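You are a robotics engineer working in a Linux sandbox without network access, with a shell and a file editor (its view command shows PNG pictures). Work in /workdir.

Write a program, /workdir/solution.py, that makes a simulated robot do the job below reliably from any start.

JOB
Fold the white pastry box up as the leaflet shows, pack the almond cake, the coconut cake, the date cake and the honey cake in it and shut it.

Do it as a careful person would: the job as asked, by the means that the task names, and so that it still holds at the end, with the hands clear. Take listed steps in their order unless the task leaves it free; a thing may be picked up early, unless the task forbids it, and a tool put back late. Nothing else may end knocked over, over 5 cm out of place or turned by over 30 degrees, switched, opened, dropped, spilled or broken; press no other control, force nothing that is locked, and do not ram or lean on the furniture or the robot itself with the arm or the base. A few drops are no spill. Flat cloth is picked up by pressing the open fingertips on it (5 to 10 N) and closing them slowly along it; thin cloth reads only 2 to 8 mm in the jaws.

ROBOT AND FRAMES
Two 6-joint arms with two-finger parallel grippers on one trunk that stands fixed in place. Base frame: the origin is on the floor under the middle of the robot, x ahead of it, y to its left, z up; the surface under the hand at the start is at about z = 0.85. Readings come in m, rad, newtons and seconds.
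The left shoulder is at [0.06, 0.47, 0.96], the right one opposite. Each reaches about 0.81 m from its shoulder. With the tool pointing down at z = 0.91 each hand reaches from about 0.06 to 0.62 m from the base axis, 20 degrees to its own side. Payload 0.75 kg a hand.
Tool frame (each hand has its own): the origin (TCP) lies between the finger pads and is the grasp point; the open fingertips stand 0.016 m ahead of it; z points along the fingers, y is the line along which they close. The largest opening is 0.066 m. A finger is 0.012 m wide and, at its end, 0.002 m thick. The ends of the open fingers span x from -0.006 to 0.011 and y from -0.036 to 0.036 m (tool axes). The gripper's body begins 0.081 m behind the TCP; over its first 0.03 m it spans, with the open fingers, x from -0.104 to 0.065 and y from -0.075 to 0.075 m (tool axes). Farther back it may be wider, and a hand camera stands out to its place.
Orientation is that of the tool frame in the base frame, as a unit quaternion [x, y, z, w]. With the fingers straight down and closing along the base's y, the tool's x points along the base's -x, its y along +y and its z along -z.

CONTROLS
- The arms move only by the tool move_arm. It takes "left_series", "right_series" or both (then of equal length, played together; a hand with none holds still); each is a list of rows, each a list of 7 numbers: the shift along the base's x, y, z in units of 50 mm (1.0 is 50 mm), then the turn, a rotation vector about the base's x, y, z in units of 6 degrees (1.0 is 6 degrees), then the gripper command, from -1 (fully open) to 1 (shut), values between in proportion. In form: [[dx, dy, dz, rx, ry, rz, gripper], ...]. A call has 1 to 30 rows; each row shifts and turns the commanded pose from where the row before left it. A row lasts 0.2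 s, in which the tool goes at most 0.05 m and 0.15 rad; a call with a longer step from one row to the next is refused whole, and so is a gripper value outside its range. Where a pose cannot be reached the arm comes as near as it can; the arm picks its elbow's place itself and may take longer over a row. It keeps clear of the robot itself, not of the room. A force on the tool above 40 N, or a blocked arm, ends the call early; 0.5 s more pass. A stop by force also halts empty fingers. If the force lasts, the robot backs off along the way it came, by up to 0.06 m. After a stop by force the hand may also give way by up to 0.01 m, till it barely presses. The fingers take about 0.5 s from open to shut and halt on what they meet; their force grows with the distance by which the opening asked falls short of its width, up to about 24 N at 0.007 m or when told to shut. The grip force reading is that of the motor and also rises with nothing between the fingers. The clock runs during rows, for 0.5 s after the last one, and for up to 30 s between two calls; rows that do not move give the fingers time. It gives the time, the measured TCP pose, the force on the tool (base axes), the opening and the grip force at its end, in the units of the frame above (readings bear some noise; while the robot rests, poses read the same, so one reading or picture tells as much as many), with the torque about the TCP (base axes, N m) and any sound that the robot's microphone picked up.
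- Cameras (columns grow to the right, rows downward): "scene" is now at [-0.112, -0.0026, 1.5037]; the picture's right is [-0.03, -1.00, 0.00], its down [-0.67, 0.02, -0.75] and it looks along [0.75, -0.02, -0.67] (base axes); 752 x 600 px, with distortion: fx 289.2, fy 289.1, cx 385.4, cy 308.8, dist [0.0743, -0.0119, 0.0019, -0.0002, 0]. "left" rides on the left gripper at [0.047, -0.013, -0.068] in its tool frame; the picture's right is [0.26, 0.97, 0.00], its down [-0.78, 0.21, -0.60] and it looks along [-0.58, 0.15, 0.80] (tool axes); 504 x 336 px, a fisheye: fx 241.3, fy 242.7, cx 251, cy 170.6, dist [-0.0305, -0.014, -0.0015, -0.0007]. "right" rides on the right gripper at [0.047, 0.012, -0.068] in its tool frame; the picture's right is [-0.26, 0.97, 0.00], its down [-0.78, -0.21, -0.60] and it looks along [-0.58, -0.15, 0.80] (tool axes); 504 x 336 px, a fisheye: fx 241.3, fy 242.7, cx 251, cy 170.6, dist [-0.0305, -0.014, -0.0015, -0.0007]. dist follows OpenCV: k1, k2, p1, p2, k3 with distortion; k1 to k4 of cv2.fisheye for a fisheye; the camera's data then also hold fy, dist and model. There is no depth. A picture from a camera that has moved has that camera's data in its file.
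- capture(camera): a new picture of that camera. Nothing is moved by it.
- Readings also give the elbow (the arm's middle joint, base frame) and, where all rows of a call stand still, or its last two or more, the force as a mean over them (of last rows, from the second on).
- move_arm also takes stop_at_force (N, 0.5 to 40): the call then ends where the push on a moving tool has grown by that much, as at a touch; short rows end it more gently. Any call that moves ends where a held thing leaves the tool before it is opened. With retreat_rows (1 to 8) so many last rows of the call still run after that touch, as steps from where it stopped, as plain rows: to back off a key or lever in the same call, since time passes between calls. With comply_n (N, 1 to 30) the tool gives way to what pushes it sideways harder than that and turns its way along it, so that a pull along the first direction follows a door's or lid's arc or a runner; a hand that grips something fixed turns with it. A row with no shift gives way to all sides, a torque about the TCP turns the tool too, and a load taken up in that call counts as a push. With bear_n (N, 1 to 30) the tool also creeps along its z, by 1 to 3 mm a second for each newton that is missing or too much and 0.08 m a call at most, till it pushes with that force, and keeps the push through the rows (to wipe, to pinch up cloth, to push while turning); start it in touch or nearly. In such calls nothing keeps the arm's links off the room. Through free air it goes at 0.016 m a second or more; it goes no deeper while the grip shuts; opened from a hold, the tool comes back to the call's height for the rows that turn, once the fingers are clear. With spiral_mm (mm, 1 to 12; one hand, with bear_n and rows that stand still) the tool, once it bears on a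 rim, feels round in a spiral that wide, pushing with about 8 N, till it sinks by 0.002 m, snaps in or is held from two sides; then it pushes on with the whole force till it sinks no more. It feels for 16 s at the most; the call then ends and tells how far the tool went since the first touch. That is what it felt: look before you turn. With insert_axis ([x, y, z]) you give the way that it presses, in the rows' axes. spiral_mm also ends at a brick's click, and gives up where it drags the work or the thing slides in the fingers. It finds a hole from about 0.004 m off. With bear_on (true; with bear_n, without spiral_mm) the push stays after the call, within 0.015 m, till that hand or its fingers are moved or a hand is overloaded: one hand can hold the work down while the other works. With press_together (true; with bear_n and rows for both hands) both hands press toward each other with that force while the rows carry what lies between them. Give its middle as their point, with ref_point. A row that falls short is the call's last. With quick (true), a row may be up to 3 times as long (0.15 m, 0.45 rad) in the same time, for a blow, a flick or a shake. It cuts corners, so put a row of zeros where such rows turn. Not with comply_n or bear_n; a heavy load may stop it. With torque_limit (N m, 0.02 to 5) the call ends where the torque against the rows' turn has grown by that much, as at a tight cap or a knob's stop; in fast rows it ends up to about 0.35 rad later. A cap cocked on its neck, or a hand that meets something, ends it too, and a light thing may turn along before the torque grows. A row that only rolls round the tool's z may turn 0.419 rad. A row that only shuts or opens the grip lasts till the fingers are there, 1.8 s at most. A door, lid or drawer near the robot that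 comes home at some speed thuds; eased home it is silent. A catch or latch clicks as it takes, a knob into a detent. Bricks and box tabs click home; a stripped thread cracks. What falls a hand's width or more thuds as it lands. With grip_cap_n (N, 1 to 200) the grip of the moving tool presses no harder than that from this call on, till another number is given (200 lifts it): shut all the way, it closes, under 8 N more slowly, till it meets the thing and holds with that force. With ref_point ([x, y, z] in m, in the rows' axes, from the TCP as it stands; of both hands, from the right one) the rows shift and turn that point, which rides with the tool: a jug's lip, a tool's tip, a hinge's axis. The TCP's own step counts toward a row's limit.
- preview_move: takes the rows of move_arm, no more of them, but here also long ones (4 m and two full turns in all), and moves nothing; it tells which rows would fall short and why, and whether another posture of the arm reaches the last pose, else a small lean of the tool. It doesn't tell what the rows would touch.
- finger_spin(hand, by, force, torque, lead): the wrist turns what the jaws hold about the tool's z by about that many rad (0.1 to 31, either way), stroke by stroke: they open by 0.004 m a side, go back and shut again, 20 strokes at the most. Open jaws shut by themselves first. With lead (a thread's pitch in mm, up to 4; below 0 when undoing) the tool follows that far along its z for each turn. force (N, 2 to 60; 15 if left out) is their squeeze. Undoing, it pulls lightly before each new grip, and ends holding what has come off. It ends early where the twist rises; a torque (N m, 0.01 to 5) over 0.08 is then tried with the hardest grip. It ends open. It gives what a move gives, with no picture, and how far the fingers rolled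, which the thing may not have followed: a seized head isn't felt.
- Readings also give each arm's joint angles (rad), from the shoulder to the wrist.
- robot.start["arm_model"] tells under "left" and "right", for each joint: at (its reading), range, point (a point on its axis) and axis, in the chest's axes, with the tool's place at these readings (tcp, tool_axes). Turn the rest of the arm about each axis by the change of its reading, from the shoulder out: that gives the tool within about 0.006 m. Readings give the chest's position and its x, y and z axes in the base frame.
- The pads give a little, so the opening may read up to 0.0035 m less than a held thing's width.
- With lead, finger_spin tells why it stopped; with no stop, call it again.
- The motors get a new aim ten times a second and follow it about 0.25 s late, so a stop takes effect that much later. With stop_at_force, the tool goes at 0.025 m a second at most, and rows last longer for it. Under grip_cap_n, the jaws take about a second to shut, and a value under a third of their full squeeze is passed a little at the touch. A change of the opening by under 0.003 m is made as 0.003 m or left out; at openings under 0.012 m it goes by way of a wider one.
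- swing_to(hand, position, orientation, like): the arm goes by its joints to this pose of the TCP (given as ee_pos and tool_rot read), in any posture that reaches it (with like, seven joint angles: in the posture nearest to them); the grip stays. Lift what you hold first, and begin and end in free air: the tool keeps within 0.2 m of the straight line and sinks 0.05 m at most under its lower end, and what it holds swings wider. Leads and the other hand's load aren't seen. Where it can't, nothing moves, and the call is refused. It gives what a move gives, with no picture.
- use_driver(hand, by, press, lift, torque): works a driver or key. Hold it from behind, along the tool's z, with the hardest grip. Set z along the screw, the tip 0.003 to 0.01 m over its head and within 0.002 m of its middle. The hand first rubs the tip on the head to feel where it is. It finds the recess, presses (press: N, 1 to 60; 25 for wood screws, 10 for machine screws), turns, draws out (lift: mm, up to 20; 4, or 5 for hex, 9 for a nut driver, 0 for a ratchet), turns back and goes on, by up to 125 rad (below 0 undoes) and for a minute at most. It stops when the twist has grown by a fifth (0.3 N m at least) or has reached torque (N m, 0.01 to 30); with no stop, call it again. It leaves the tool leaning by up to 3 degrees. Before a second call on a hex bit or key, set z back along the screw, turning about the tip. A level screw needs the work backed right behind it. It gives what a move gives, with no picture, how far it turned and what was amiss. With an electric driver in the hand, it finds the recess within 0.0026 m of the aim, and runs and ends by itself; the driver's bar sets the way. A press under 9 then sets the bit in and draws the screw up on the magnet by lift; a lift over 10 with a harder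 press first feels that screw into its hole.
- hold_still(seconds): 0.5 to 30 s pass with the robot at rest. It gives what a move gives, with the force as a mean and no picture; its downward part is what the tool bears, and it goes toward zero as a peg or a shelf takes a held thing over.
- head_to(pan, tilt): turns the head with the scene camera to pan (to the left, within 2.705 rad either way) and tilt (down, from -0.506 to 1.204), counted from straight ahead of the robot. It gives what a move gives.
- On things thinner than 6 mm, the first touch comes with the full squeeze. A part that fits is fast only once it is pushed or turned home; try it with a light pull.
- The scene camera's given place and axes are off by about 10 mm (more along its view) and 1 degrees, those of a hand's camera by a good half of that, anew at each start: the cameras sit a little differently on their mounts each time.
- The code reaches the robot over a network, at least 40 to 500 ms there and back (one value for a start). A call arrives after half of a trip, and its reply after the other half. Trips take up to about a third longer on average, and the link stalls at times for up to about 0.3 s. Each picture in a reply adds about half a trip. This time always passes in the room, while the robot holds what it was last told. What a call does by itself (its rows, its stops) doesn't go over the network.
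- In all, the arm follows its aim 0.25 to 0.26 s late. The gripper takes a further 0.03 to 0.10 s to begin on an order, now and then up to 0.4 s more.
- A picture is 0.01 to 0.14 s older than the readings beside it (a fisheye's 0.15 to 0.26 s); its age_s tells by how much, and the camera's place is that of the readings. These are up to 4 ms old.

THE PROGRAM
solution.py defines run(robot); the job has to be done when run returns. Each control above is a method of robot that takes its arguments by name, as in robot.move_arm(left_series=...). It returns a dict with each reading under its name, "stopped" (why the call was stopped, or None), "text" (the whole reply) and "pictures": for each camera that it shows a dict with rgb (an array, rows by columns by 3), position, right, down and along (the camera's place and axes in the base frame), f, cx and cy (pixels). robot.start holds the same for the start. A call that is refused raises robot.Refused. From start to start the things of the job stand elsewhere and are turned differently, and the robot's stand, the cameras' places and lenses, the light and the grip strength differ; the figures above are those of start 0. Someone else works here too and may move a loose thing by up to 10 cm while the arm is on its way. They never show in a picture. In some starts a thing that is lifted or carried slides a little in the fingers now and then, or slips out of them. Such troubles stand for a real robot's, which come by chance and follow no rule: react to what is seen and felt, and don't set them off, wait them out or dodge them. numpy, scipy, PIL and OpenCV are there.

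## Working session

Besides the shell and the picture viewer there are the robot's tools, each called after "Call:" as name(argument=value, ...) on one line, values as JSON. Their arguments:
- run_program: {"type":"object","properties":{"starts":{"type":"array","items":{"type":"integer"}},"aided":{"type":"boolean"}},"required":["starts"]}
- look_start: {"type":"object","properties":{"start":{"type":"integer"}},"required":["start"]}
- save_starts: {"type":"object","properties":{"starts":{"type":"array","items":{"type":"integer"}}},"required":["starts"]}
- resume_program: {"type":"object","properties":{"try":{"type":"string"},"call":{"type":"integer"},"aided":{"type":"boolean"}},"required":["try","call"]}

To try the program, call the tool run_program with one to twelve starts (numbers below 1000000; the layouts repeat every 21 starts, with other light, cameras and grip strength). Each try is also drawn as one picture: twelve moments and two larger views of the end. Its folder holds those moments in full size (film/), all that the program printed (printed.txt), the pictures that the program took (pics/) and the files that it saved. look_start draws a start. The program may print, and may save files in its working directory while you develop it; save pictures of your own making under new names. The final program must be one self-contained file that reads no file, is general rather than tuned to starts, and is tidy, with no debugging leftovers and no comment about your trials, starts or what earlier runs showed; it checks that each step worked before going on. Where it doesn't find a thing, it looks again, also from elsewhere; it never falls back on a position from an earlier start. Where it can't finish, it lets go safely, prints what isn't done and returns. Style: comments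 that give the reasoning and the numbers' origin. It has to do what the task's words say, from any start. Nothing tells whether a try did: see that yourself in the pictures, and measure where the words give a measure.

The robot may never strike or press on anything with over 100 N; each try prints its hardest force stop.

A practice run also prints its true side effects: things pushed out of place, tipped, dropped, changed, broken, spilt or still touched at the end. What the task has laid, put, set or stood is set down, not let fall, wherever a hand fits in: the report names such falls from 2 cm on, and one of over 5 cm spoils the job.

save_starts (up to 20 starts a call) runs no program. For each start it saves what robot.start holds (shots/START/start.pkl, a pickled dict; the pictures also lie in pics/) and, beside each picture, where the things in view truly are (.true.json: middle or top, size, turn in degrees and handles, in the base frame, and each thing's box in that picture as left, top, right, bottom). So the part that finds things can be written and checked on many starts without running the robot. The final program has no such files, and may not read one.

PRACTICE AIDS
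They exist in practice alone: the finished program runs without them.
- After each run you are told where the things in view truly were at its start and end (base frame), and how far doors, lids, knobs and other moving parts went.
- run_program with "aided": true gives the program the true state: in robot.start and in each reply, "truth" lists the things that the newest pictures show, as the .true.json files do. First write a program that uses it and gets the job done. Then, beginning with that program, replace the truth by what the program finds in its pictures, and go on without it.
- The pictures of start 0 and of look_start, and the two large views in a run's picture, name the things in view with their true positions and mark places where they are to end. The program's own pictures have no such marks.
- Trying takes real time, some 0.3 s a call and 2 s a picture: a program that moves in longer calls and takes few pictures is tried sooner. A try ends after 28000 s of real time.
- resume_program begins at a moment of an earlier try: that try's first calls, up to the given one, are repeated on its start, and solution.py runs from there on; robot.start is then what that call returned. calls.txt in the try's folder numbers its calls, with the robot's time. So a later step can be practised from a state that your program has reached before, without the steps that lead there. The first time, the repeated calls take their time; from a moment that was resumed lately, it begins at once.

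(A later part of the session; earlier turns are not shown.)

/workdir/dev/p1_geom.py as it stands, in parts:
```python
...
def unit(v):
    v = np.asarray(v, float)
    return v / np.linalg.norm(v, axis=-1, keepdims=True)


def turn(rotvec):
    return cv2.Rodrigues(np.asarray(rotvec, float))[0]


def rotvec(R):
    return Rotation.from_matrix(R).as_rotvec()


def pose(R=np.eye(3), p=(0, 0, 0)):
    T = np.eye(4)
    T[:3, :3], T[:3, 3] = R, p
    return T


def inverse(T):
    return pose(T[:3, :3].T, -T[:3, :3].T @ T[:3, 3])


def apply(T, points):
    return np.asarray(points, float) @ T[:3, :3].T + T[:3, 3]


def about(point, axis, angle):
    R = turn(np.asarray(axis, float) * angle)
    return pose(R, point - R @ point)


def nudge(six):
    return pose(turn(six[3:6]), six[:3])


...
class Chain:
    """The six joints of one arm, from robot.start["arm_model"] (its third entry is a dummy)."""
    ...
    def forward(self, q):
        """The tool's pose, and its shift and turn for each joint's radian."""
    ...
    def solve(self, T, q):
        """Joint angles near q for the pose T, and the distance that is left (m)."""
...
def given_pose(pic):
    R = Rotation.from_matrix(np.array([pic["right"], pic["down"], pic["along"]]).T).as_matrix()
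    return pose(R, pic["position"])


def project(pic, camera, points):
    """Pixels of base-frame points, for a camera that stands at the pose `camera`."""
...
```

```bash
cd /workdir; cat > dev/p2_box.py <<'E'


# ---------------------------------------------------------------- the box
# Box frame: origin on the table under the middle of the floor panel, u to the right,
# v toward the lid, w up. All sizes were measured on the flat blank.

CARD = 0.0028                      # thickness; the creases lie in the middle of it
HALF_U, HALF_V = 0.0865, 0.0765    # floor panel, middle to crease
WALL = 0.0455                      # crease to rim
EAR_V = 0.0731                     # the ears' creases
LID_U, LID_V, TUCK_V = 0.0826, 0.1222, 0.265
ROLL_V = (-0.1214, -0.1283)        # the two creases of the front wall's top


def mirrored(half):
    return half + [(-u, v) for u, v in half[::-1]]


def build_panels():
    """name: (parent, a point on the crease, the axis that folds it up, convex outline)."""
    rim = HALF_U + WALL
    panels = {
        "floor": (None, (0, 0), X, mirrored([(HALF_U, -HALF_V), (HALF_U, HALF_V)])),
        "front": ("floor", (0, -HALF_V), -X, mirrored([(HALF_U, ROLL_V[0]), (HALF_U, -HALF_V)])),
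        "top": ("front", (0, ROLL_V[0]), -X, mirrored([(0.0835, ROLL_V[1]), (0.0835, ROLL_V[0])])),
        "inner": ("top", (0, ROLL_V[1]), -X, mirrored([(0.0815, -0.172), (0.0835, ROLL_V[1])])),
        "back": ("floor", (0, HALF_V), X, mirrored([(HALF_U, HALF_V), (HALF_U, LID_V)])),
        "lid": ("back", (0, LID_V), X, mirrored([(LID_U, LID_V), (LID_U, TUCK_V)])),
        "tuck": ("lid", (0, TUCK_V), X, mirrored([(0.0765, TUCK_V), (0.0655, 0.302)])),
    }
    halves = {
        "side": ("floor", (HALF_U, 0), -Y,
                 [(HALF_U, -EAR_V), (rim, -EAR_V), (rim, EAR_V), (HALF_U, EAR_V)]),
        "front ear": ("side", (0.11, -EAR_V), -X,
                      [(0.0895, -0.1324), (0.12, -0.1324), (0.1304, -0.112), (0.1304, -EAR_V),
                       (0.0895, -EAR_V)]),
        "back ear": ("side", (0.11, EAR_V), X,
                     [(0.0895, EAR_V), (0.1304, EAR_V), (0.1304, 0.105), (0.12, 0.1256),
                      (0.0895, 0.1256)]),
        "wing": ("lid", (LID_U, 0.19), -Y,
                 [(LID_U, 0.128), (0.093, 0.132), (0.103, 0.141), (0.112, 0.154), (0.12, 0.17),
                  (0.12, 0.244), (LID_U, 0.2575)]),
    }
    for which, s in (("left", -1), ("right", 1)):
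        for name, (parent, (u, v), axis, outline) in halves.items():
            parent = f"{which} side" if parent == "side" else parent
            panels[f"{which} {name}"] = (parent, (s * u, v), axis * (1, s, 1),
                                         [(s * a, b) for a, b in outline[::s]])
    return panels


PANELS = build_panels()
NAMES = list(PANELS)
FLAPS = NAMES[1:]
OUTLINES = [np.array(PANELS[name][3]) for name in NAMES]
CUT, CREASE = 0, 1


def panel_poses(angles):
    """For each panel, the map from its place in the flat blank (w = 0 mid-card) to the box frame."""
    poses = {"floor": pose(p=(0, 0, CARD / 2))}
    for name, angle in zip(FLAPS, angles):
        parent, point, axis, _ = PANELS[name]
        poses[name] = poses[parent] @ about(np.r_[point, 0.0], axis, angle)
    return poses


def depth_inside(outline, points):
    """How far flat points lie inside a counter-clockwise convex outline."""
    along = unit(np.roll(outline, -1, 0) - outline)
    inward = np.c_[-along[:, 1], along[:, 0]]
    return (points @ inward.T - (outline * inward).sum(1)).min(-1)


def build_marks(step=0.005):
    """Points on the cut edges and creases: panel, kind, place, and the way out of the panel."""
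    marks = []
    for k, name in enumerate(NAMES):
        lines = list(zip(OUTLINES[k], np.roll(OUTLINES[k], -1, 0)))
        if name == "floor":    # the two slots for the tabs, drawn clockwise as they are holes
            for u0, u1 in ((0.029, 0.066), (-0.066, -0.029)):
                slot = np.array([(u0, -0.0725), (u0, -0.068), (u1, -0.068), (u1, -0.0725)])
                lines += zip(slot, np.roll(slot, -1, 0))
        for a, b in lines:
            n = max(1, int(np.linalg.norm(b - a) / step))
            out = unit([b[1] - a[1], a[0] - b[0]])
            for point in a + np.outer((np.arange(n) + 0.5) / n, b - a):
                if name == "inner" and out[1] < -0.9 and 0.031 < abs(point[0]) < 0.064:
                    point = point + 0.003 * out    # the tabs
                beyond = [NAMES[j] for j, o in enumerate(OUTLINES)
                          if j != k and depth_inside(o, point + 0.001 * out) > 0]
                if not beyond:
                    marks.append((k, CUT, *point, *out))
                elif beyond[0] == PANELS[name][0]:
                    marks.append((k, CREASE, *point, *out))
    marks = np.array(marks)
    zero = np.zeros(len(marks))
    return marks[:, 0].astype(int), marks[:, 1].astype(int), np.c_[marks[:, 2:4], zero], np.c_[marks[:, 4:6], zero]


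MARK_PANEL, MARK_KIND, MARK_PLACE, MARK_OUT = build_marks()


def lineage(name):
    return [] if name == "floor" else [name] + lineage(PANELS[name][0])


CARRIES = np.array([[flap in lineage(name) for flap in FLAPS] for name in NAMES])


def hidden(poses, eye, points, own):
    """Which box-frame points have another panel between them and the eye."""
    covered = np.zeros(len(points), bool)
    for k, name in enumerate(NAMES):
        back = inverse(poses[name])
        e, p = apply(back, eye), apply(back, points)
        crossing = (e[2] * p[:, 2] < 0) & (np.abs(p[:, 2]) > 0.4 * CARD) & (own != k)
        if crossing.any():
            t = e[2] / (e[2] - p[crossing, 2])
            through = e[:2] + t[:, None] * (p[crossing, :2] - e[:2])
            covered[crossing] |= depth_inside(OUTLINES[k], through) > -0.001
    return covered


class Photo:
    """One picture, with what is needed to look for the box's edges in it."""

    def __init__(self, pic):
        self.pic = pic
        self.grey = pic["rgb"].astype(np.float32).mean(2)
        # The robot is black and a fisheye's corners are too: no card is to be found there.
        dark = cv2.GaussianBlur(self.grey, (0, 0), 1.2) < 0.36 * np.percentile(self.grey, 92)
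        dark = cv2.morphologyEx(dark.astype(np.uint8), cv2.MORPH_OPEN, np.ones((5, 5), np.uint8))
        dark[[0, -1]] = dark[:, [0, -1]] = 1
        self.blind = cv2.dilate(dark, np.ones((7, 7), np.uint8)).astype(np.float32)

    def sample(self, image, px):
        px = px.astype(np.float32)
        return cv2.remap(image, px[..., 0], px[..., 1], cv2.INTER_LINEAR, borderMode=cv2.BORDER_REPLICATE)

    def marks(self, camera, angles):
        """The marks in sight of a camera (box frame): indices, pixels, normals, and the pixels'
        motion along the normals for a small move of the box and for each flap's angle."""
        poses = panel_poses(angles)
        T = np.array([poses[name] for name in NAMES])[MARK_PANEL]
        eye, face = camera[:3, 3], T[:, :3, 2]
        points = np.einsum("nij,nj->ni", T[:, :3, :3], MARK_PLACE) + T[:, :3, 3]
        out = np.einsum("nij,nj->ni", T[:, :3, :3], MARK_OUT)
        facing = (unit(eye - points) * face).sum(1)
        points = points + np.sign(facing)[:, None] * face * CARD / 2
        px = project(self.pic, camera, points)
        keep = (self.sample(self.blind, px[None])[0] < 0.5) & (np.abs(facing) > 0.12)
        keep &= (points - eye) @ camera[:3, 2] > 0.01
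        keep[keep] = ~hidden(poses, eye, points[keep], MARK_PANEL[keep])
        index = np.flatnonzero(keep)
        points, px, out, face = points[index], px[index], out[index], face[index]
        slope = np.stack([project(self.pic, camera, points + 1e-4 * e) - px for e in (X, Y, Z)], -1) / 1e-4
        along = unit(np.einsum("nij,nj->ni", slope, np.cross(face, out)))
        normal = np.c_[-along[:, 1], along[:, 0]]
        normal *= np.sign(np.einsum("ni,nij,nj->n", normal, slope, out))[:, None]
        g = np.einsum("ni,nij->nj", normal, slope)
        J = [g, np.cross(points, g)]
        for j, name in enumerate(FLAPS):
            parent, point, axis, _ = PANELS[name]
            swing = np.cross(poses[parent][:3, :3] @ axis, points - apply(poses[parent], np.r_[point, 0]))
            J.append(((swing * g).sum(1) * CARRIES[MARK_PANEL[index], j])[:, None])
        return index, px, normal, np.hstack(J)

    def candidates(self, index, px, normal, angles, reach):
        """For each mark the four best edges of its kind along its normal: offsets and merits."""
        s = np.arange(-reach - 3, reach + 3.01, 0.5)
        line = px[:, None] + s[:, None] * normal[:, None]
        along = np.c_[normal[:, 1], -normal[:, 0]][:, None]
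        profile = np.mean([self.sample(self.grey, line + k * along) for k in (-2, -1, 0, 1, 2)], 0)
        fall = -gaussian_filter1d(profile, 1.8, order=1, mode="nearest") * 5
        furrow = gaussian_filter1d(profile, 3.6, order=2, mode="nearest") * 45
        bent = np.abs(np.r_[0, angles][MARK_PANEL[index]]) > 15 * DEG
        crease = (MARK_KIND[index] == CREASE)[:, None]
        # A cut edge mostly falls from white card to a darker ground; a flat crease is a
        # dark furrow, a bent one a step either way.
        merit = np.where(crease, np.where(bent[:, None], 0.5 * np.abs(fall), furrow),
                         np.maximum(fall, -0.25 * fall))
        merit = merit * (self.sample(self.blind, line) < 0.5)
        inner = merit[:, 1:-1]
        peaks = np.where((inner > merit[:, :-2]) & (inner >= merit[:, 2:]), np.maximum(inner, 0), 0)
        peaks[:, :4] = peaks[:, -4:] = 0
        best = np.argsort(-peaks, axis=1)[:, :4]
        rows = np.arange(len(px))[:, None]
        a, b, c = (merit[rows, best + k] for k in range(3))
        offset = s[best + 1] + 0.25 * (a - c) / np.minimum(a - 2 * b + c, -1e-6)
        strength = peaks[rows, best]
        return np.where(strength > 0, offset, 0), strength**2 / (strength**2 + 25)

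    def fit(self, camera, angles, prior, rng):
        """Match the model to the picture. `prior` is the covariance of (box move, flap angles).
        Gives that change, the information about it, and the share of marks that found an edge."""
        root = np.linalg.cholesky(prior + 1e-12 * np.eye(len(prior)))
        z, spread = np.zeros(len(prior)), 1.0
        for stage in range(5):
            y = root @ z
            index, px, normal, J = self.marks(inverse(nudge(y)) @ camera, angles + y[6:])
            if len(index) < 25:
                return None
            A = J @ root
            sigma = np.percentile(np.linalg.norm(A, axis=1), 85) * spread
            reach = int(np.clip(3 * sigma, 4, 45))
            offset, merit = self.candidates(index, px, normal, angles + y[6:], reach)
            step = np.zeros(len(z))
            if reach > 4:
                step = search(A, offset, merit, z, spread, sigma, reach, rng)
            for width in (2.0, 1.5, 1.0, 1.0):
                miss = offset - (A @ step)[:, None]
                match = merit * np.exp(-0.5 * (miss / width) ** 2)
                weight = match / (match.sum(1, keepdims=True) + 0.1)
                # Neighbouring marks err together, so each counts as good to 2 px only.
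                w = weight.sum(1) / 2.0**2
                step = step + np.linalg.solve(A.T @ (w[:, None] * A) + np.eye(len(z)),
                                              A.T @ (weight * miss).sum(1) / 2.0**2 - z - step)
            z = z + step
            spread *= 0.35
            if stage and reach <= 4:
                break
        return root @ z, J.T @ (w[:, None] * J), index, match.max(1)


def search(A, offset, merit, z, spread, sigma, reach, rng):
    """Cross-entropy search for the step that lays most marks on edges, from blurred to sharp."""
    grid = np.arange(-reach - 1, reach + 1.01, 0.5)
    rows = np.arange(len(A)) * len(grid)
    mean, root = np.zeros(len(z)), spread * np.eye(len(z))
    for width in np.geomspace(max(0.45 * min(sigma, 15), 1.5), 1.3, 6):
        table = (merit[..., None] * np.exp(-0.5 * ((grid - offset[..., None]) / width) ** 2)).max(1)
        table[:, [0, -1]] = 0
        steps = mean + rng.standard_normal((700, len(z))) @ root.T
        steps[0] = mean
        cells = np.clip(np.rint((steps @ A.T - grid[0]) * 2), 0, len(grid) - 1).astype(int)
        score = table.ravel()[cells + rows].sum(1) - 0.7 * ((z + steps) ** 2).sum(1)
        elite = steps[np.argsort(-score)[:40]]
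        mean = elite.mean(0)
        root = np.linalg.cholesky(np.cov(elite.T) + 0.08 * root @ root.T)
    return mean
E
cat > dev/lib.py <<'E'
import glob,json,pickle
for f in sorted(glob.glob('/workdir/dev/p[0-9]*_*.py')):
    exec(compile(open(f).read(),f,'exec'))
np.set_printoptions(precision=2,suppress=True,linewidth=200)
def load(path):
    p=json.load(open(path.replace('.png','.json')))
    p['rgb']=cv2.imread(path)[:,:,::-1].copy()
    return p
def draw(pic,camera,angles,scale=2,match=None):
    ph=Photo(pic); idx,px,n,J=ph.marks(camera,angles)
    im=cv2.resize(pic['rgb'][:,:,::-1],None,fx=scale,fy=scale,interpolation=cv2.INTER_CUBIC)
    for i,p in zip(idx,px): cv2.circle(im,tuple(int(round(v)) for v in (p+0.5)*scale-0.5),1,(0,0,255) if MARK_KIND[i]==CUT else (255,0,0),-1)
    return im
def sheet(ims,cols,name='/workdir/v/a.png'):
    h=max(i.shape[0] for i in ims); w=max(i.shape[1] for i in ims)
    ims=[cv2.copyMakeBorder(i,0,h-i.shape[0],0,w-i.shape[1],0) for i in ims]
    while len(ims)%cols: ims.append(ims[0]*0)
    cv2.imwrite(name,np.vstack([np.hstack(ims[i:i+cols]) for i in range(0,len(ims),cols)]))
def true_box(things):
    t={th['name']:th for th in things}; b=t['white pastry box']
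    return pose(turn(Z*b['yaw']*DEG),[b['centre'][0],b['centre'][1],TABLE])
E
cat > dev/t1.py <<'E'
import sys,time; sys.path.insert(0,'/workdir/dev')
from lib import *
from scipy.optimize import least_squares
d=pickle.load(open('shots/0/start.pkl','rb'))
ch=Chain(d['arm_model']['left'],np.array([0,0,0.96]))
q=np.array(d['left_joint angles'])[[0,1,3,4,5,6]]
T0=pose(Rotation.from_quat(d['left_tool_rot']).as_matrix(),d['left_ee_pos'])
M=inverse(T0)@given_pose(d['pictures']['left'])
B=pose(turn(Z*-93.92*DEG),[0.41,0.189,TABLE])
fs=[f'runs/004_start0/pics/{f}_left.png' for f in ['003','010','020','027','006','008','013','015','017','022','024','038']]+[f'runs/003_start0/pics/{f}_left.png' for f in ['000','003','006','008']]
rng=np.random.default_rng(0); ims=[]; data=[]
for i,f in enumerate(fs):
    p=load(f); G=given_pose(p); C=inverse(B)@G
    t=time.time(); ph=Photo(p)
    H=np.eye(6); c=C[:3,3]-0.07*Z; H[:3,3:]=np.array([[0,-c[2],c[1]],[c[2],0,-c[0]],[-c[1],c[0],0]])
    P=np.eye(6+len(FLAPS))*1e-8; P[:6,:6]=H@np.diag([.009]*3+[.05]*3)**2@H.T
    y,I,idx,m=ph.fit(C,np.zeros(len(FLAPS)),P,rng)
    C=inverse(nudge(y))@C; T=B@C
    qq,e=ch.solve(G@inverse(M),q+np.array([0,0,0,0,0,-0 if i<2 or i in(4,5) or i>11 else 1.5]))
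    data.append((qq,T))
    print(f[-12:],round(time.time()-t,2),len(idx),round(m.mean(),2),(T-G)[:3,3]*1000,rotvec(T[:3,:3]@G[:3,:3].T)/DEG)
    ims.append(draw(p,C,np.zeros(len(FLAPS)),1))
sheet(ims,4)
def model(x,q): return ch.forward(q+x[:6])[0]@M@nudge(x[6:])
def res(x):
    r=[x[:6]/0.03,x[6:9]/0.006,x[9:]/0.01]
    for q,T in data:
        m=model(x,q); r+= [(m[:3,3]-T[:3,3])/0.002,rotvec(m[:3,:3]@T[:3,:3].T)/0.007]
    return np.concatenate(r)
x=least_squares(res,np.zeros(12),loss='soft_l1').x
print(x[:6]/DEG,x[6:9]*1000,x[9:]/DEG)
for q,T in data:
    m=model(x,q); tc=ch.forward(q+x[:6])[0]; tt=T@inverse(M@nudge(x[6:])); print(q,rotvec(m[:3,:3]@T[:3,:3].T)/DEG,(tc-tt)[:3,3]*1000,(ch.solve(tt,q)[0]-q)/DEG)
E
python3 dev/t1.py
```

```text
003_left.png 0.16 293 0.78 [-8.42 -7.03  5.6 ] [-0.08 -2.91 -3.87]
010_left.png 0.2 458 0.79 [-9.02 -7.96  5.05] [-0.01 -2.9  -3.28]
020_left.png 0.2 490 0.84 [  3.26 -17.7    9.7 ] [ 2.34 -2.72 -3.79]
027_left.png 0.2 488 0.83 [  4.44 -18.13  12.65] [ 2.12 -3.02 -3.51]
006_left.png 0.16 238 0.71 [-7.53 -7.43  6.72] [ 0.78 -2.21 -4.53]
008_left.png 0.14 210 0.71 [-9.3  -5.24  5.41] [-0.71 -2.94 -4.14]
013_left.png 0.18 454 0.83 [ -2.96 -18.74   5.66] [ 1.58 -2.78 -4.53]
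015_left.png 0.17 419 0.78 [  5.35 -17.3    8.08] [ 1.5  -2.74 -4.5 ]
017_left.png 0.18 452 0.82 [  2.55 -18.22  10.2 ] [ 1.93 -2.99 -4.66]
022_left.png 0.23 414 0.81 [  3.08 -17.95  10.56] [ 2.6  -2.68 -4.79]
024_left.png 0.21 438 0.79 [  3.26 -16.67  10.05] [ 1.58 -2.86 -4.27]
038_left.png 0.28 706 0.81 [-10.9  -20.59   0.9 ] [ 0.02 -1.48 -3.7 ]
000_left.png 0.25 676 0.84 [-13.03  -8.17   3.8 ] [ 0.37 -3.36 -3.96]
003_left.png 0.24 655 0.82 [-12.67  -5.85   3.5 ] [ 0.91 -3.38 -4.61]
006_left.png 0.16 423 0.87 [-12.77  -8.5    3.51] [ 2.05 -3.2  -4.26]
008_left.png 0.14 310 0.89 [-13.1   -9.56   6.06] [ 1.97 -3.48 -3.12]
[ 1.75  0.12  0.07 -3.01 -1.57 -2.18] [ -1.32  -3.03 -13.06] [-0.06 -0.16  0.09]
[0.67 0.29 1.55 0.37 1.77 0.66] [ 0.31 -0.07 -0.11] [ 0.3   1.55 -0.11] [ 1.8   0.16 -0.   -2.69 -1.7  -2.15]
[0.55 0.66 0.96 0.36 2.03 0.64] [ 0.51  0.11 -0.02] [ 0.25 -1.64  0.55] [ 1.49 -0.47  1.17 -2.88 -2.34 -2.74]
[ 0.55  0.74  0.66 -0.07  1.67  2.91] [-0.18  0.08  0.06] [ 0.81 -0.79  0.38] [ 1.79 -0.33  0.98 -3.19 -2.   -2.18]
[ 0.56  0.94  0.37 -0.08  1.75  2.92] [0.   0.37 0.07] [-1.41 -0.48 -2.14] [ 1.69  0.51 -1.09 -3.21 -1.14 -2.42]
[0.53 0.29 1.76 0.31 1.64 0.48] [-0.4  -0.44 -0.14] [ 1.35  2.09 -0.74] [ 2.1   0.39 -0.32 -2.84 -1.02 -1.53]
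[0.76 0.47 1.46 0.41 1.67 0.71] [ 0.64 -0.15 -0.01] [-0.37  0.41 -0.05] [ 1.54  0.04  0.24 -2.58 -1.84 -2.69]
[ 0.67  0.28  1.41 -0.02  1.48  2.25] [-0.04 -0.13 -0.  ] [1.22 0.31 0.82] [ 1.86  0.08  0.27 -2.95 -1.6  -2.08]
[ 0.68  0.27  1.41 -0.02  1.5   3.05] [ 0.02 -0.08 -0.01] [0.67 1.75 0.94] [ 1.95  0.3  -0.02 -2.94 -1.6  -1.98]
[ 0.67  0.28  1.42 -0.08  1.38  3.05] [-0.14  0.15  0.04] [1.49 1.62 0.53] [ 2.12  0.1   0.21 -3.25 -1.67 -1.8 ]
[ 0.47  0.44  1.34 -0.06  1.3   2.86] [-0.31  0.24 -0.05] [ 2.   -0.23 -0.81] [ 2.   -0.32  0.65 -3.44 -1.73 -1.77]
[ 0.69  0.68  0.91 -0.07  1.5   3.05] [ 0.19 -0.04 -0.12] [-0.71 -1.16  0.5 ] [ 1.54 -0.03  0.41 -2.83 -1.87 -2.24]
[ 1.22  0.58  0.88 -0.2   2.13  1.95] [-0.18 -0.81 -0.19] [-0.48  3.29  0.11] [ 1.54  1.54 -2.35 -2.47 -0.17 -2.52]
[ 1.05  0.24  1.27 -0.    1.65  1.05] [-0.13  0.04 -0.01] [-1.27  1.41  0.34] [ 1.73  0.58 -0.53 -3.11 -1.34 -2.2 ]
[0.87 0.04 1.72 0.   1.38 0.86] [-0.09  0.17 -0.1 ] [0.44 0.54 0.66] [ 1.96  0.15  0.16 -3.21 -1.71 -1.83]
[0.66 0.33 1.33 0.01 1.49 0.66] [-0.59  0.22 -0.15] [0.24 0.08 0.38] [ 2.03  0.26 -0.05 -3.61 -1.35 -1.7 ]
[0.52 0.93 0.26 0.01 1.94 0.53] [-0.24  0.77  0.14] [-0.63 -2.66 -2.75] [ 1.69 -2.73  5.16 -3.6  -4.36 -2.46]
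```

```bash
cd /workdir; cat > dev/t2.py <<'E'
import sys,time; sys.path.insert(0,'/workdir/dev')
from lib import *
d=pickle.load(open('shots/0/start.pkl','rb'))
T0=pose(Rotation.from_quat(d['left_tool_rot']).as_matrix(),d['left_ee_pos'])
M=inverse(T0)@given_pose(d['pictures']['left'])@nudge(np.r_[-1.3e-3,-3e-3,-13.06e-3,0,-.003,.0015])
ims=[]
for f,o in (('010',.033),('038',0)):
    p=load(f'runs/004_start0/pics/{f}_left.png')
    im=cv2.resize((255*(p['rgb'][:,:,::-1]/255.)**0.55).astype(np.uint8),None,fx=3,fy=3,interpolation=cv2.INTER_CUBIC)
    for x in (-0.006,0.006):
        for y in (-o,o,-o-.002,o+.002):
            uv=project(p,M,[x,y,0.016])[0]; cv2.circle(im,tuple(int(v) for v in (uv+.5)*3),2,(0,255,0),-1)
    ims.append(im[300:,:] if o else im[380:,300:1200])
sheet(ims[:1],1); sheet(ims[1:],1,'v/b.png')
E
python3 dev/t2.py
```

```text
(no output)
```

View /workdir/v/a.png

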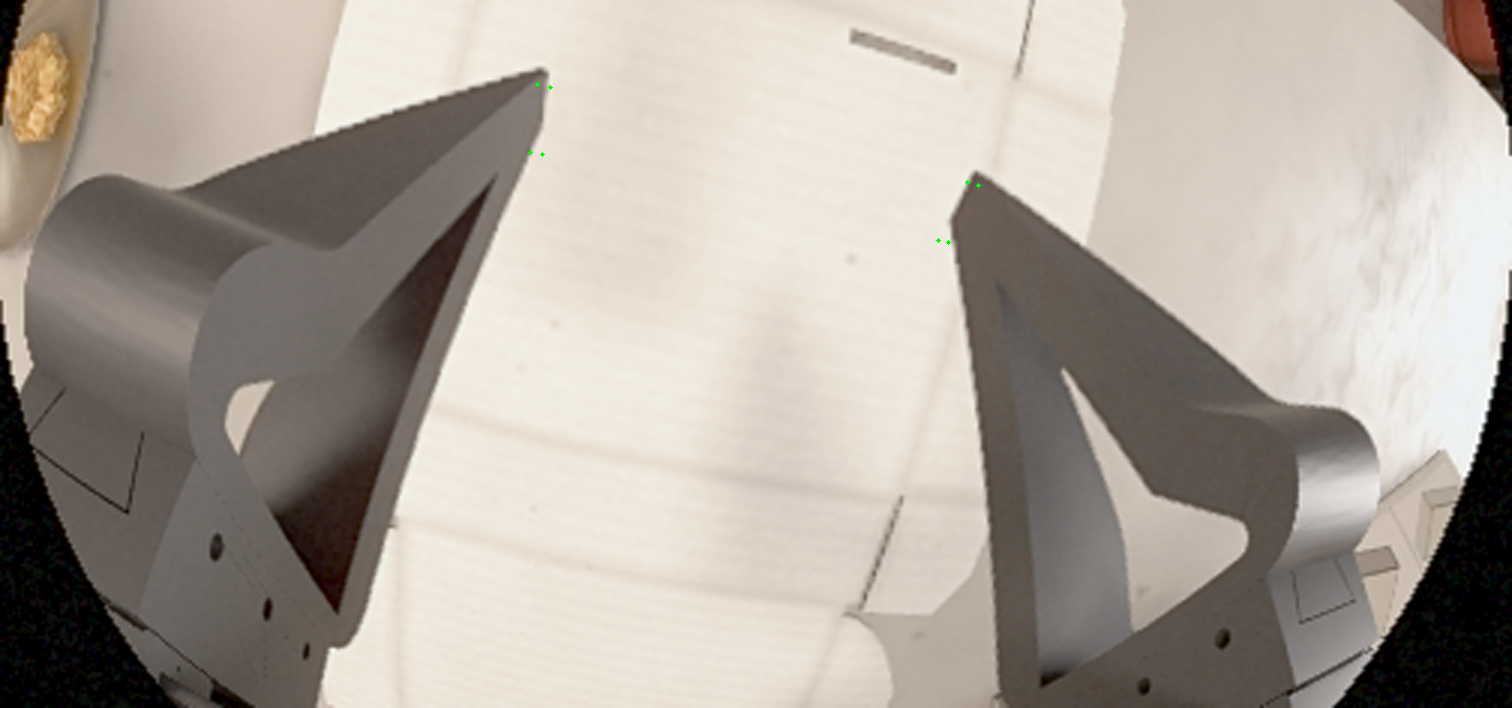

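View /workdir/v/b.png

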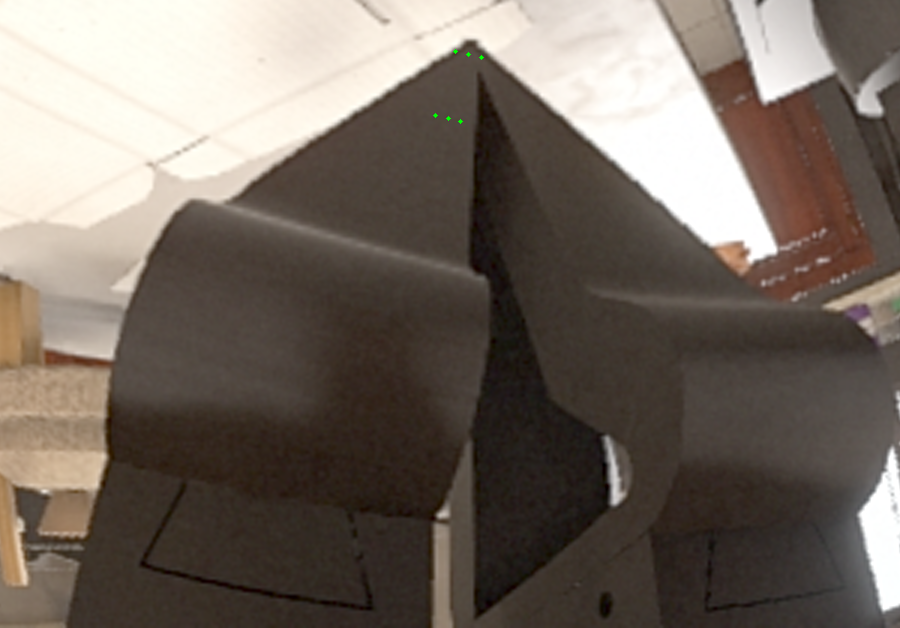

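```bash
cd /workdir; cat > dev/t3.py <<'E'
import sys,time; sys.path.insert(0,'/workdir/dev')
from lib import *
from scipy.optimize import least_squares
# shape: sharp corner A(x,dy), heel corner B(x,dy), outer edge slopes, inner edge slopes
def marks(s,half=0.033):
    A=np.array([s[0],half+s[1],0.016]); A2=np.array([s[0],half+s[3],0.016]); B=np.array([s[2],half+s[3],0.016])
    L=[(A,np.array([s[4],s[5],-1]),np.linspace(0.003,0.028,12),[1,1,0]),(B,np.array([s[6],s[7],-1]),np.linspace(0.003,0.045,14),[-1,-1,0]),(A2,B-A2,np.linspace(.25,.75,5),[0,-1,.3])]
    P=[];D=[];O=[]
    for m in (1,-1):
        for p,d,ts,o in L:
            for t in ts: P.append((p+d*t)*[1,m,1]); D.append(d*[1,m,1]); O.append(np.array(o)*[1,m,1])
    return np.array(P),np.array(D),np.array(O)
def normals(p,M,P,D,O):
    px=project(p,M,P); t=unit(project(p,M,P+1e-3*unit(D))-px); n=np.c_[-t[:,1],t[:,0]]
    c=np.repeat(project(p,M,[[0.006,0.036,-0.004],[0.006,-0.036,-0.004]]),len(P)//2,0)
    return px,n*np.sign(((px-c)*n).sum(1))[:,None]
def cands(p,px,n,reach):
    g=np.log(p['rgb'].astype(np.float32).mean(2)+40); s=np.arange(-reach-3,reach+3.01,.5); line=px[:,None]+s[:,None]*n[:,None]
    al=np.c_[n[:,1],-n[:,0]][:,None]
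    raw=np.mean([cv2.remap(p['rgb'].astype(np.float32).mean(2),(line+k*al)[...,0].astype('f'),(line+k*al)[...,1].astype('f'),1) for k in (-1,0,1)],0)
    m=gaussian_filter1d(raw,1.8,order=1,mode='nearest')*5*(np.roll(raw,5,1)<110)
    i=m[:,1:-1]; pk=np.where((i>m[:,:-2])&(i>=m[:,2:]),np.maximum(i,0),0); pk[:,:4]=pk[:,-4:]=0
    b=np.argsort(-pk,1)[:,:3]; r=np.arange(len(px))[:,None]; a,bb,c=(m[r,b+k] for k in range(3))
    st=pk[r,b]; return np.where(st>0,s[b+1]+.25*(a-c)/np.minimum(a-2*bb+c,-1e-6),0),st**2/(st**2+400)
d=pickle.load(open('shots/0/start.pkl','rb'))
T0=pose(Rotation.from_quat(d['left_tool_rot']).as_matrix(),d['left_ee_pos'])
M=inverse(T0)@given_pose(d['pictures']['left'])@nudge(np.r_[-1.3e-3,-3e-3,-13.06e-3,0,-.003,.0015]); p=d['pictures']['left']
man=[((976,171),(1265,398)),((951,218),(1001,690)),((976,171),(951,218)),((545,68),(185,190)),((541,122),(357,630)),((548,74),(541,122))]
def r0(x):
    P,D,O=marks(x[:8]); px=project(p,pose(p=x[8:])@M,P); out=[]; k=0
    for (a,b),n in zip(man,(12,14,5)*2):
        a=(np.array(a)+[0,300])/3-.5; b=(np.array(b)+[0,300])/3-.5; t=unit(b-a); out+=list((px[k:k+n]-a)@[-t[1],t[0]]); k+=n
    return np.r_[out,x[8:]/0.003,(x[1]-.001)/.001,x[3]/.001]
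x=least_squares(r0,np.r_[.007,.001,-.002,0,.4,.3,-.1,.05,0,0,0],x_scale=.01).x; print(x*1000); s=x[:8]
rng=np.random.default_rng(0); obs=[]
for h in HANDS:
  for st in range(21):
    d=pickle.load(open(f'shots/{st}/start.pkl','rb')); p=d['pictures'][h]
    M=inverse(pose(Rotation.from_quat(d[h+'_tool_rot']).as_matrix(),d[h+'_ee_pos']))@given_pose(p)
    P,D,O=marks(s); y=np.zeros(3)
    for reach,sp in ((45,1),(20,.35),(6,.1),(3,0)):
        C=pose(p=y)@M; px,n=normals(p,C,P,D,O); A=np.stack([((project(p,pose(p=1e-4*e)@C,P)-px)*n).sum(1)/1e-4 for e in np.eye(3)],1)*0.006
        o,m=cands(p,px,n,reach)
        if sp: y=y+0.006*search(A,o,m,y/.006,sp,15*sp,reach,rng)
    print(h,st,y*1000,m[:,0].mean().round(2),end=' | ')
    obs.append((p,M,y,px+n*o[:,:1],n,m[:,0]))
def r1(x):
    P,D,O=marks(x[:8]); out=[]
    for k,(p,M,y,T,n,m) in enumerate(obs):
        e=x[8+6*k:14+6*k]; C=pose(turn(e[3:])@M[:3,:3],M[:3,3]+e[:3]); out+=[((project(p,C,P)-T)*n).sum(1)*m/0.5,e[:3]/.006,e[3:]/.01]
    return np.concatenate(out)
x=np.r_[s,np.concatenate([np.r_[o[2],0,0,0] for o in obs])]
import scipy.sparse as sp
S=np.zeros((68*42,len(x))); S[:,:8]=1
for k in range(42): S[68*k:68*k+68,8+6*k:14+6*k]=1
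r=least_squares(r1,x,x_scale=np.r_[[.001]*4,[.02]*4,([.001]*3+[.003]*3)*42],jac_sparsity=S,loss='soft_l1',max_nfev=60); x=r.x
print(); print(x[:8]*1000,np.median(abs(r.fun))); e=x[8:].reshape(-1,6); print(e[:21].mean(0)*1000,e[21:].mean(0)*1000,e.std(0)*1000); print(e[0]*1000,e[21]*1000, obs[0][1][:3,:3]@[-1.3,-3,-13.06])
E
python3 dev/t3.py
```

```text
[   8.58    1.4    -1.44    0.18  129.59  531.93 -314.12   50.57    0.      0.43    0.96]
left 0 [ 8.23 -3.62 -7.45] 0.97 | left 1 [ -4.45 -13.74  -1.19] 0.96 | left 2 [ 0.52 -1.51  4.78] 0.96 | left 3 [ 3.16 -5.68 -6.11] 0.96 | left 4 [-5.56  1.37  5.15] 0.96 | left 5 [-11.72   1.25   6.32] 0.93 | left 6 [ 3.48 -4.08  2.44] 0.96 | left 7 [-4.15  3.75  1.7 ] 0.97 | left 8 [-0.91  3.19  6.23] 0.94 | left 9 [ 0.95 -7.89  1.6 ] 0.97 | left 10 [  3.62   3.36 -11.47] 0.92 | left 11 [-5.95  3.4   7.8 ] 0.92 | left 12 [-6.78  3.54  5.1 ] 0.94 | left 13 [-1.81 -0.65 -1.58] 0.98 | left 14 [ 6.91 -3.32  2.28] 0.97 | left 15 [ 2.28 -8.41 -3.75] 0.97 | left 16 [-7.95  3.25  9.97] 0.92 | left 17 [-2.06 -2.87  0.5 ] 0.95 | left 18 [-10.84  -0.8    2.77] 0.97 | left 19 [5.51 3.36 6.38] 0.96 | left 20 [ 2.   -3.74 -5.31] 0.95 | right 0 [-4.11 -4.43  5.84] 0.97 | right 1 [  9.67   1.84 -10.93] 0.98 | right 2 [-3.55 -0.45 -1.28] 0.97 | right 3 [ 5.34  2.84 -4.72] 0.77 | right 4 [-4.23 -4.17 -1.71] 0.83 | right 5 [-9.59  2.18  9.03] 0.94 | right 6 [-0.53  5.03 -4.39] 0.97 | right 7 [-0.99 -2.    1.26] 0.95 | right 8 [ 2.59 -3.53  2.72] 0.96 | right 9 [0.91 1.25 4.2 ] 0.98 | right 10 [  3.37  -5.51 -13.36] 0.91 | right 11 [ 9.17 -0.55 -8.13] 0.92 | right 12 [ 4.39 -1.45  0.57] 0.98 | right 13 [  3.35   0.95 -12.52] 0.96 | right 14 [-4.45  2.66  1.78] 0.96 | right 15 [ 3.79 -2.33 -8.59] 0.98 | right 16 [-8.83  2.45  9.56] 0.77 | right 17 [-13.38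   1.45   6.62] 0.95 | right 18 [ 8.78  4.88 -2.86] 0.96 | right 19 [-0.17  7.12  8.07] 0.96 | right 20 [-4.91 -2.13  4.17] 0.73 | 
[   8.57    1.86   -0.99   -0.41  205.91  421.67 -355.3    94.64] 0.14666639840352283
[-0.84 -1.5   2.2  -1.55  0.89 -0.28] [ 0.37  0.25  0.2  -0.63 -0.92 -0.57] [5.72 4.1  6.45 4.65 5.74 6.66]
[ 8.48 -4.11 -6.59 -2.82  1.39 -3.41] [-3.23 -4.5   7.15  6.44 -5.78 -7.35] [ 9.51 -3.88 -8.7 ]
```

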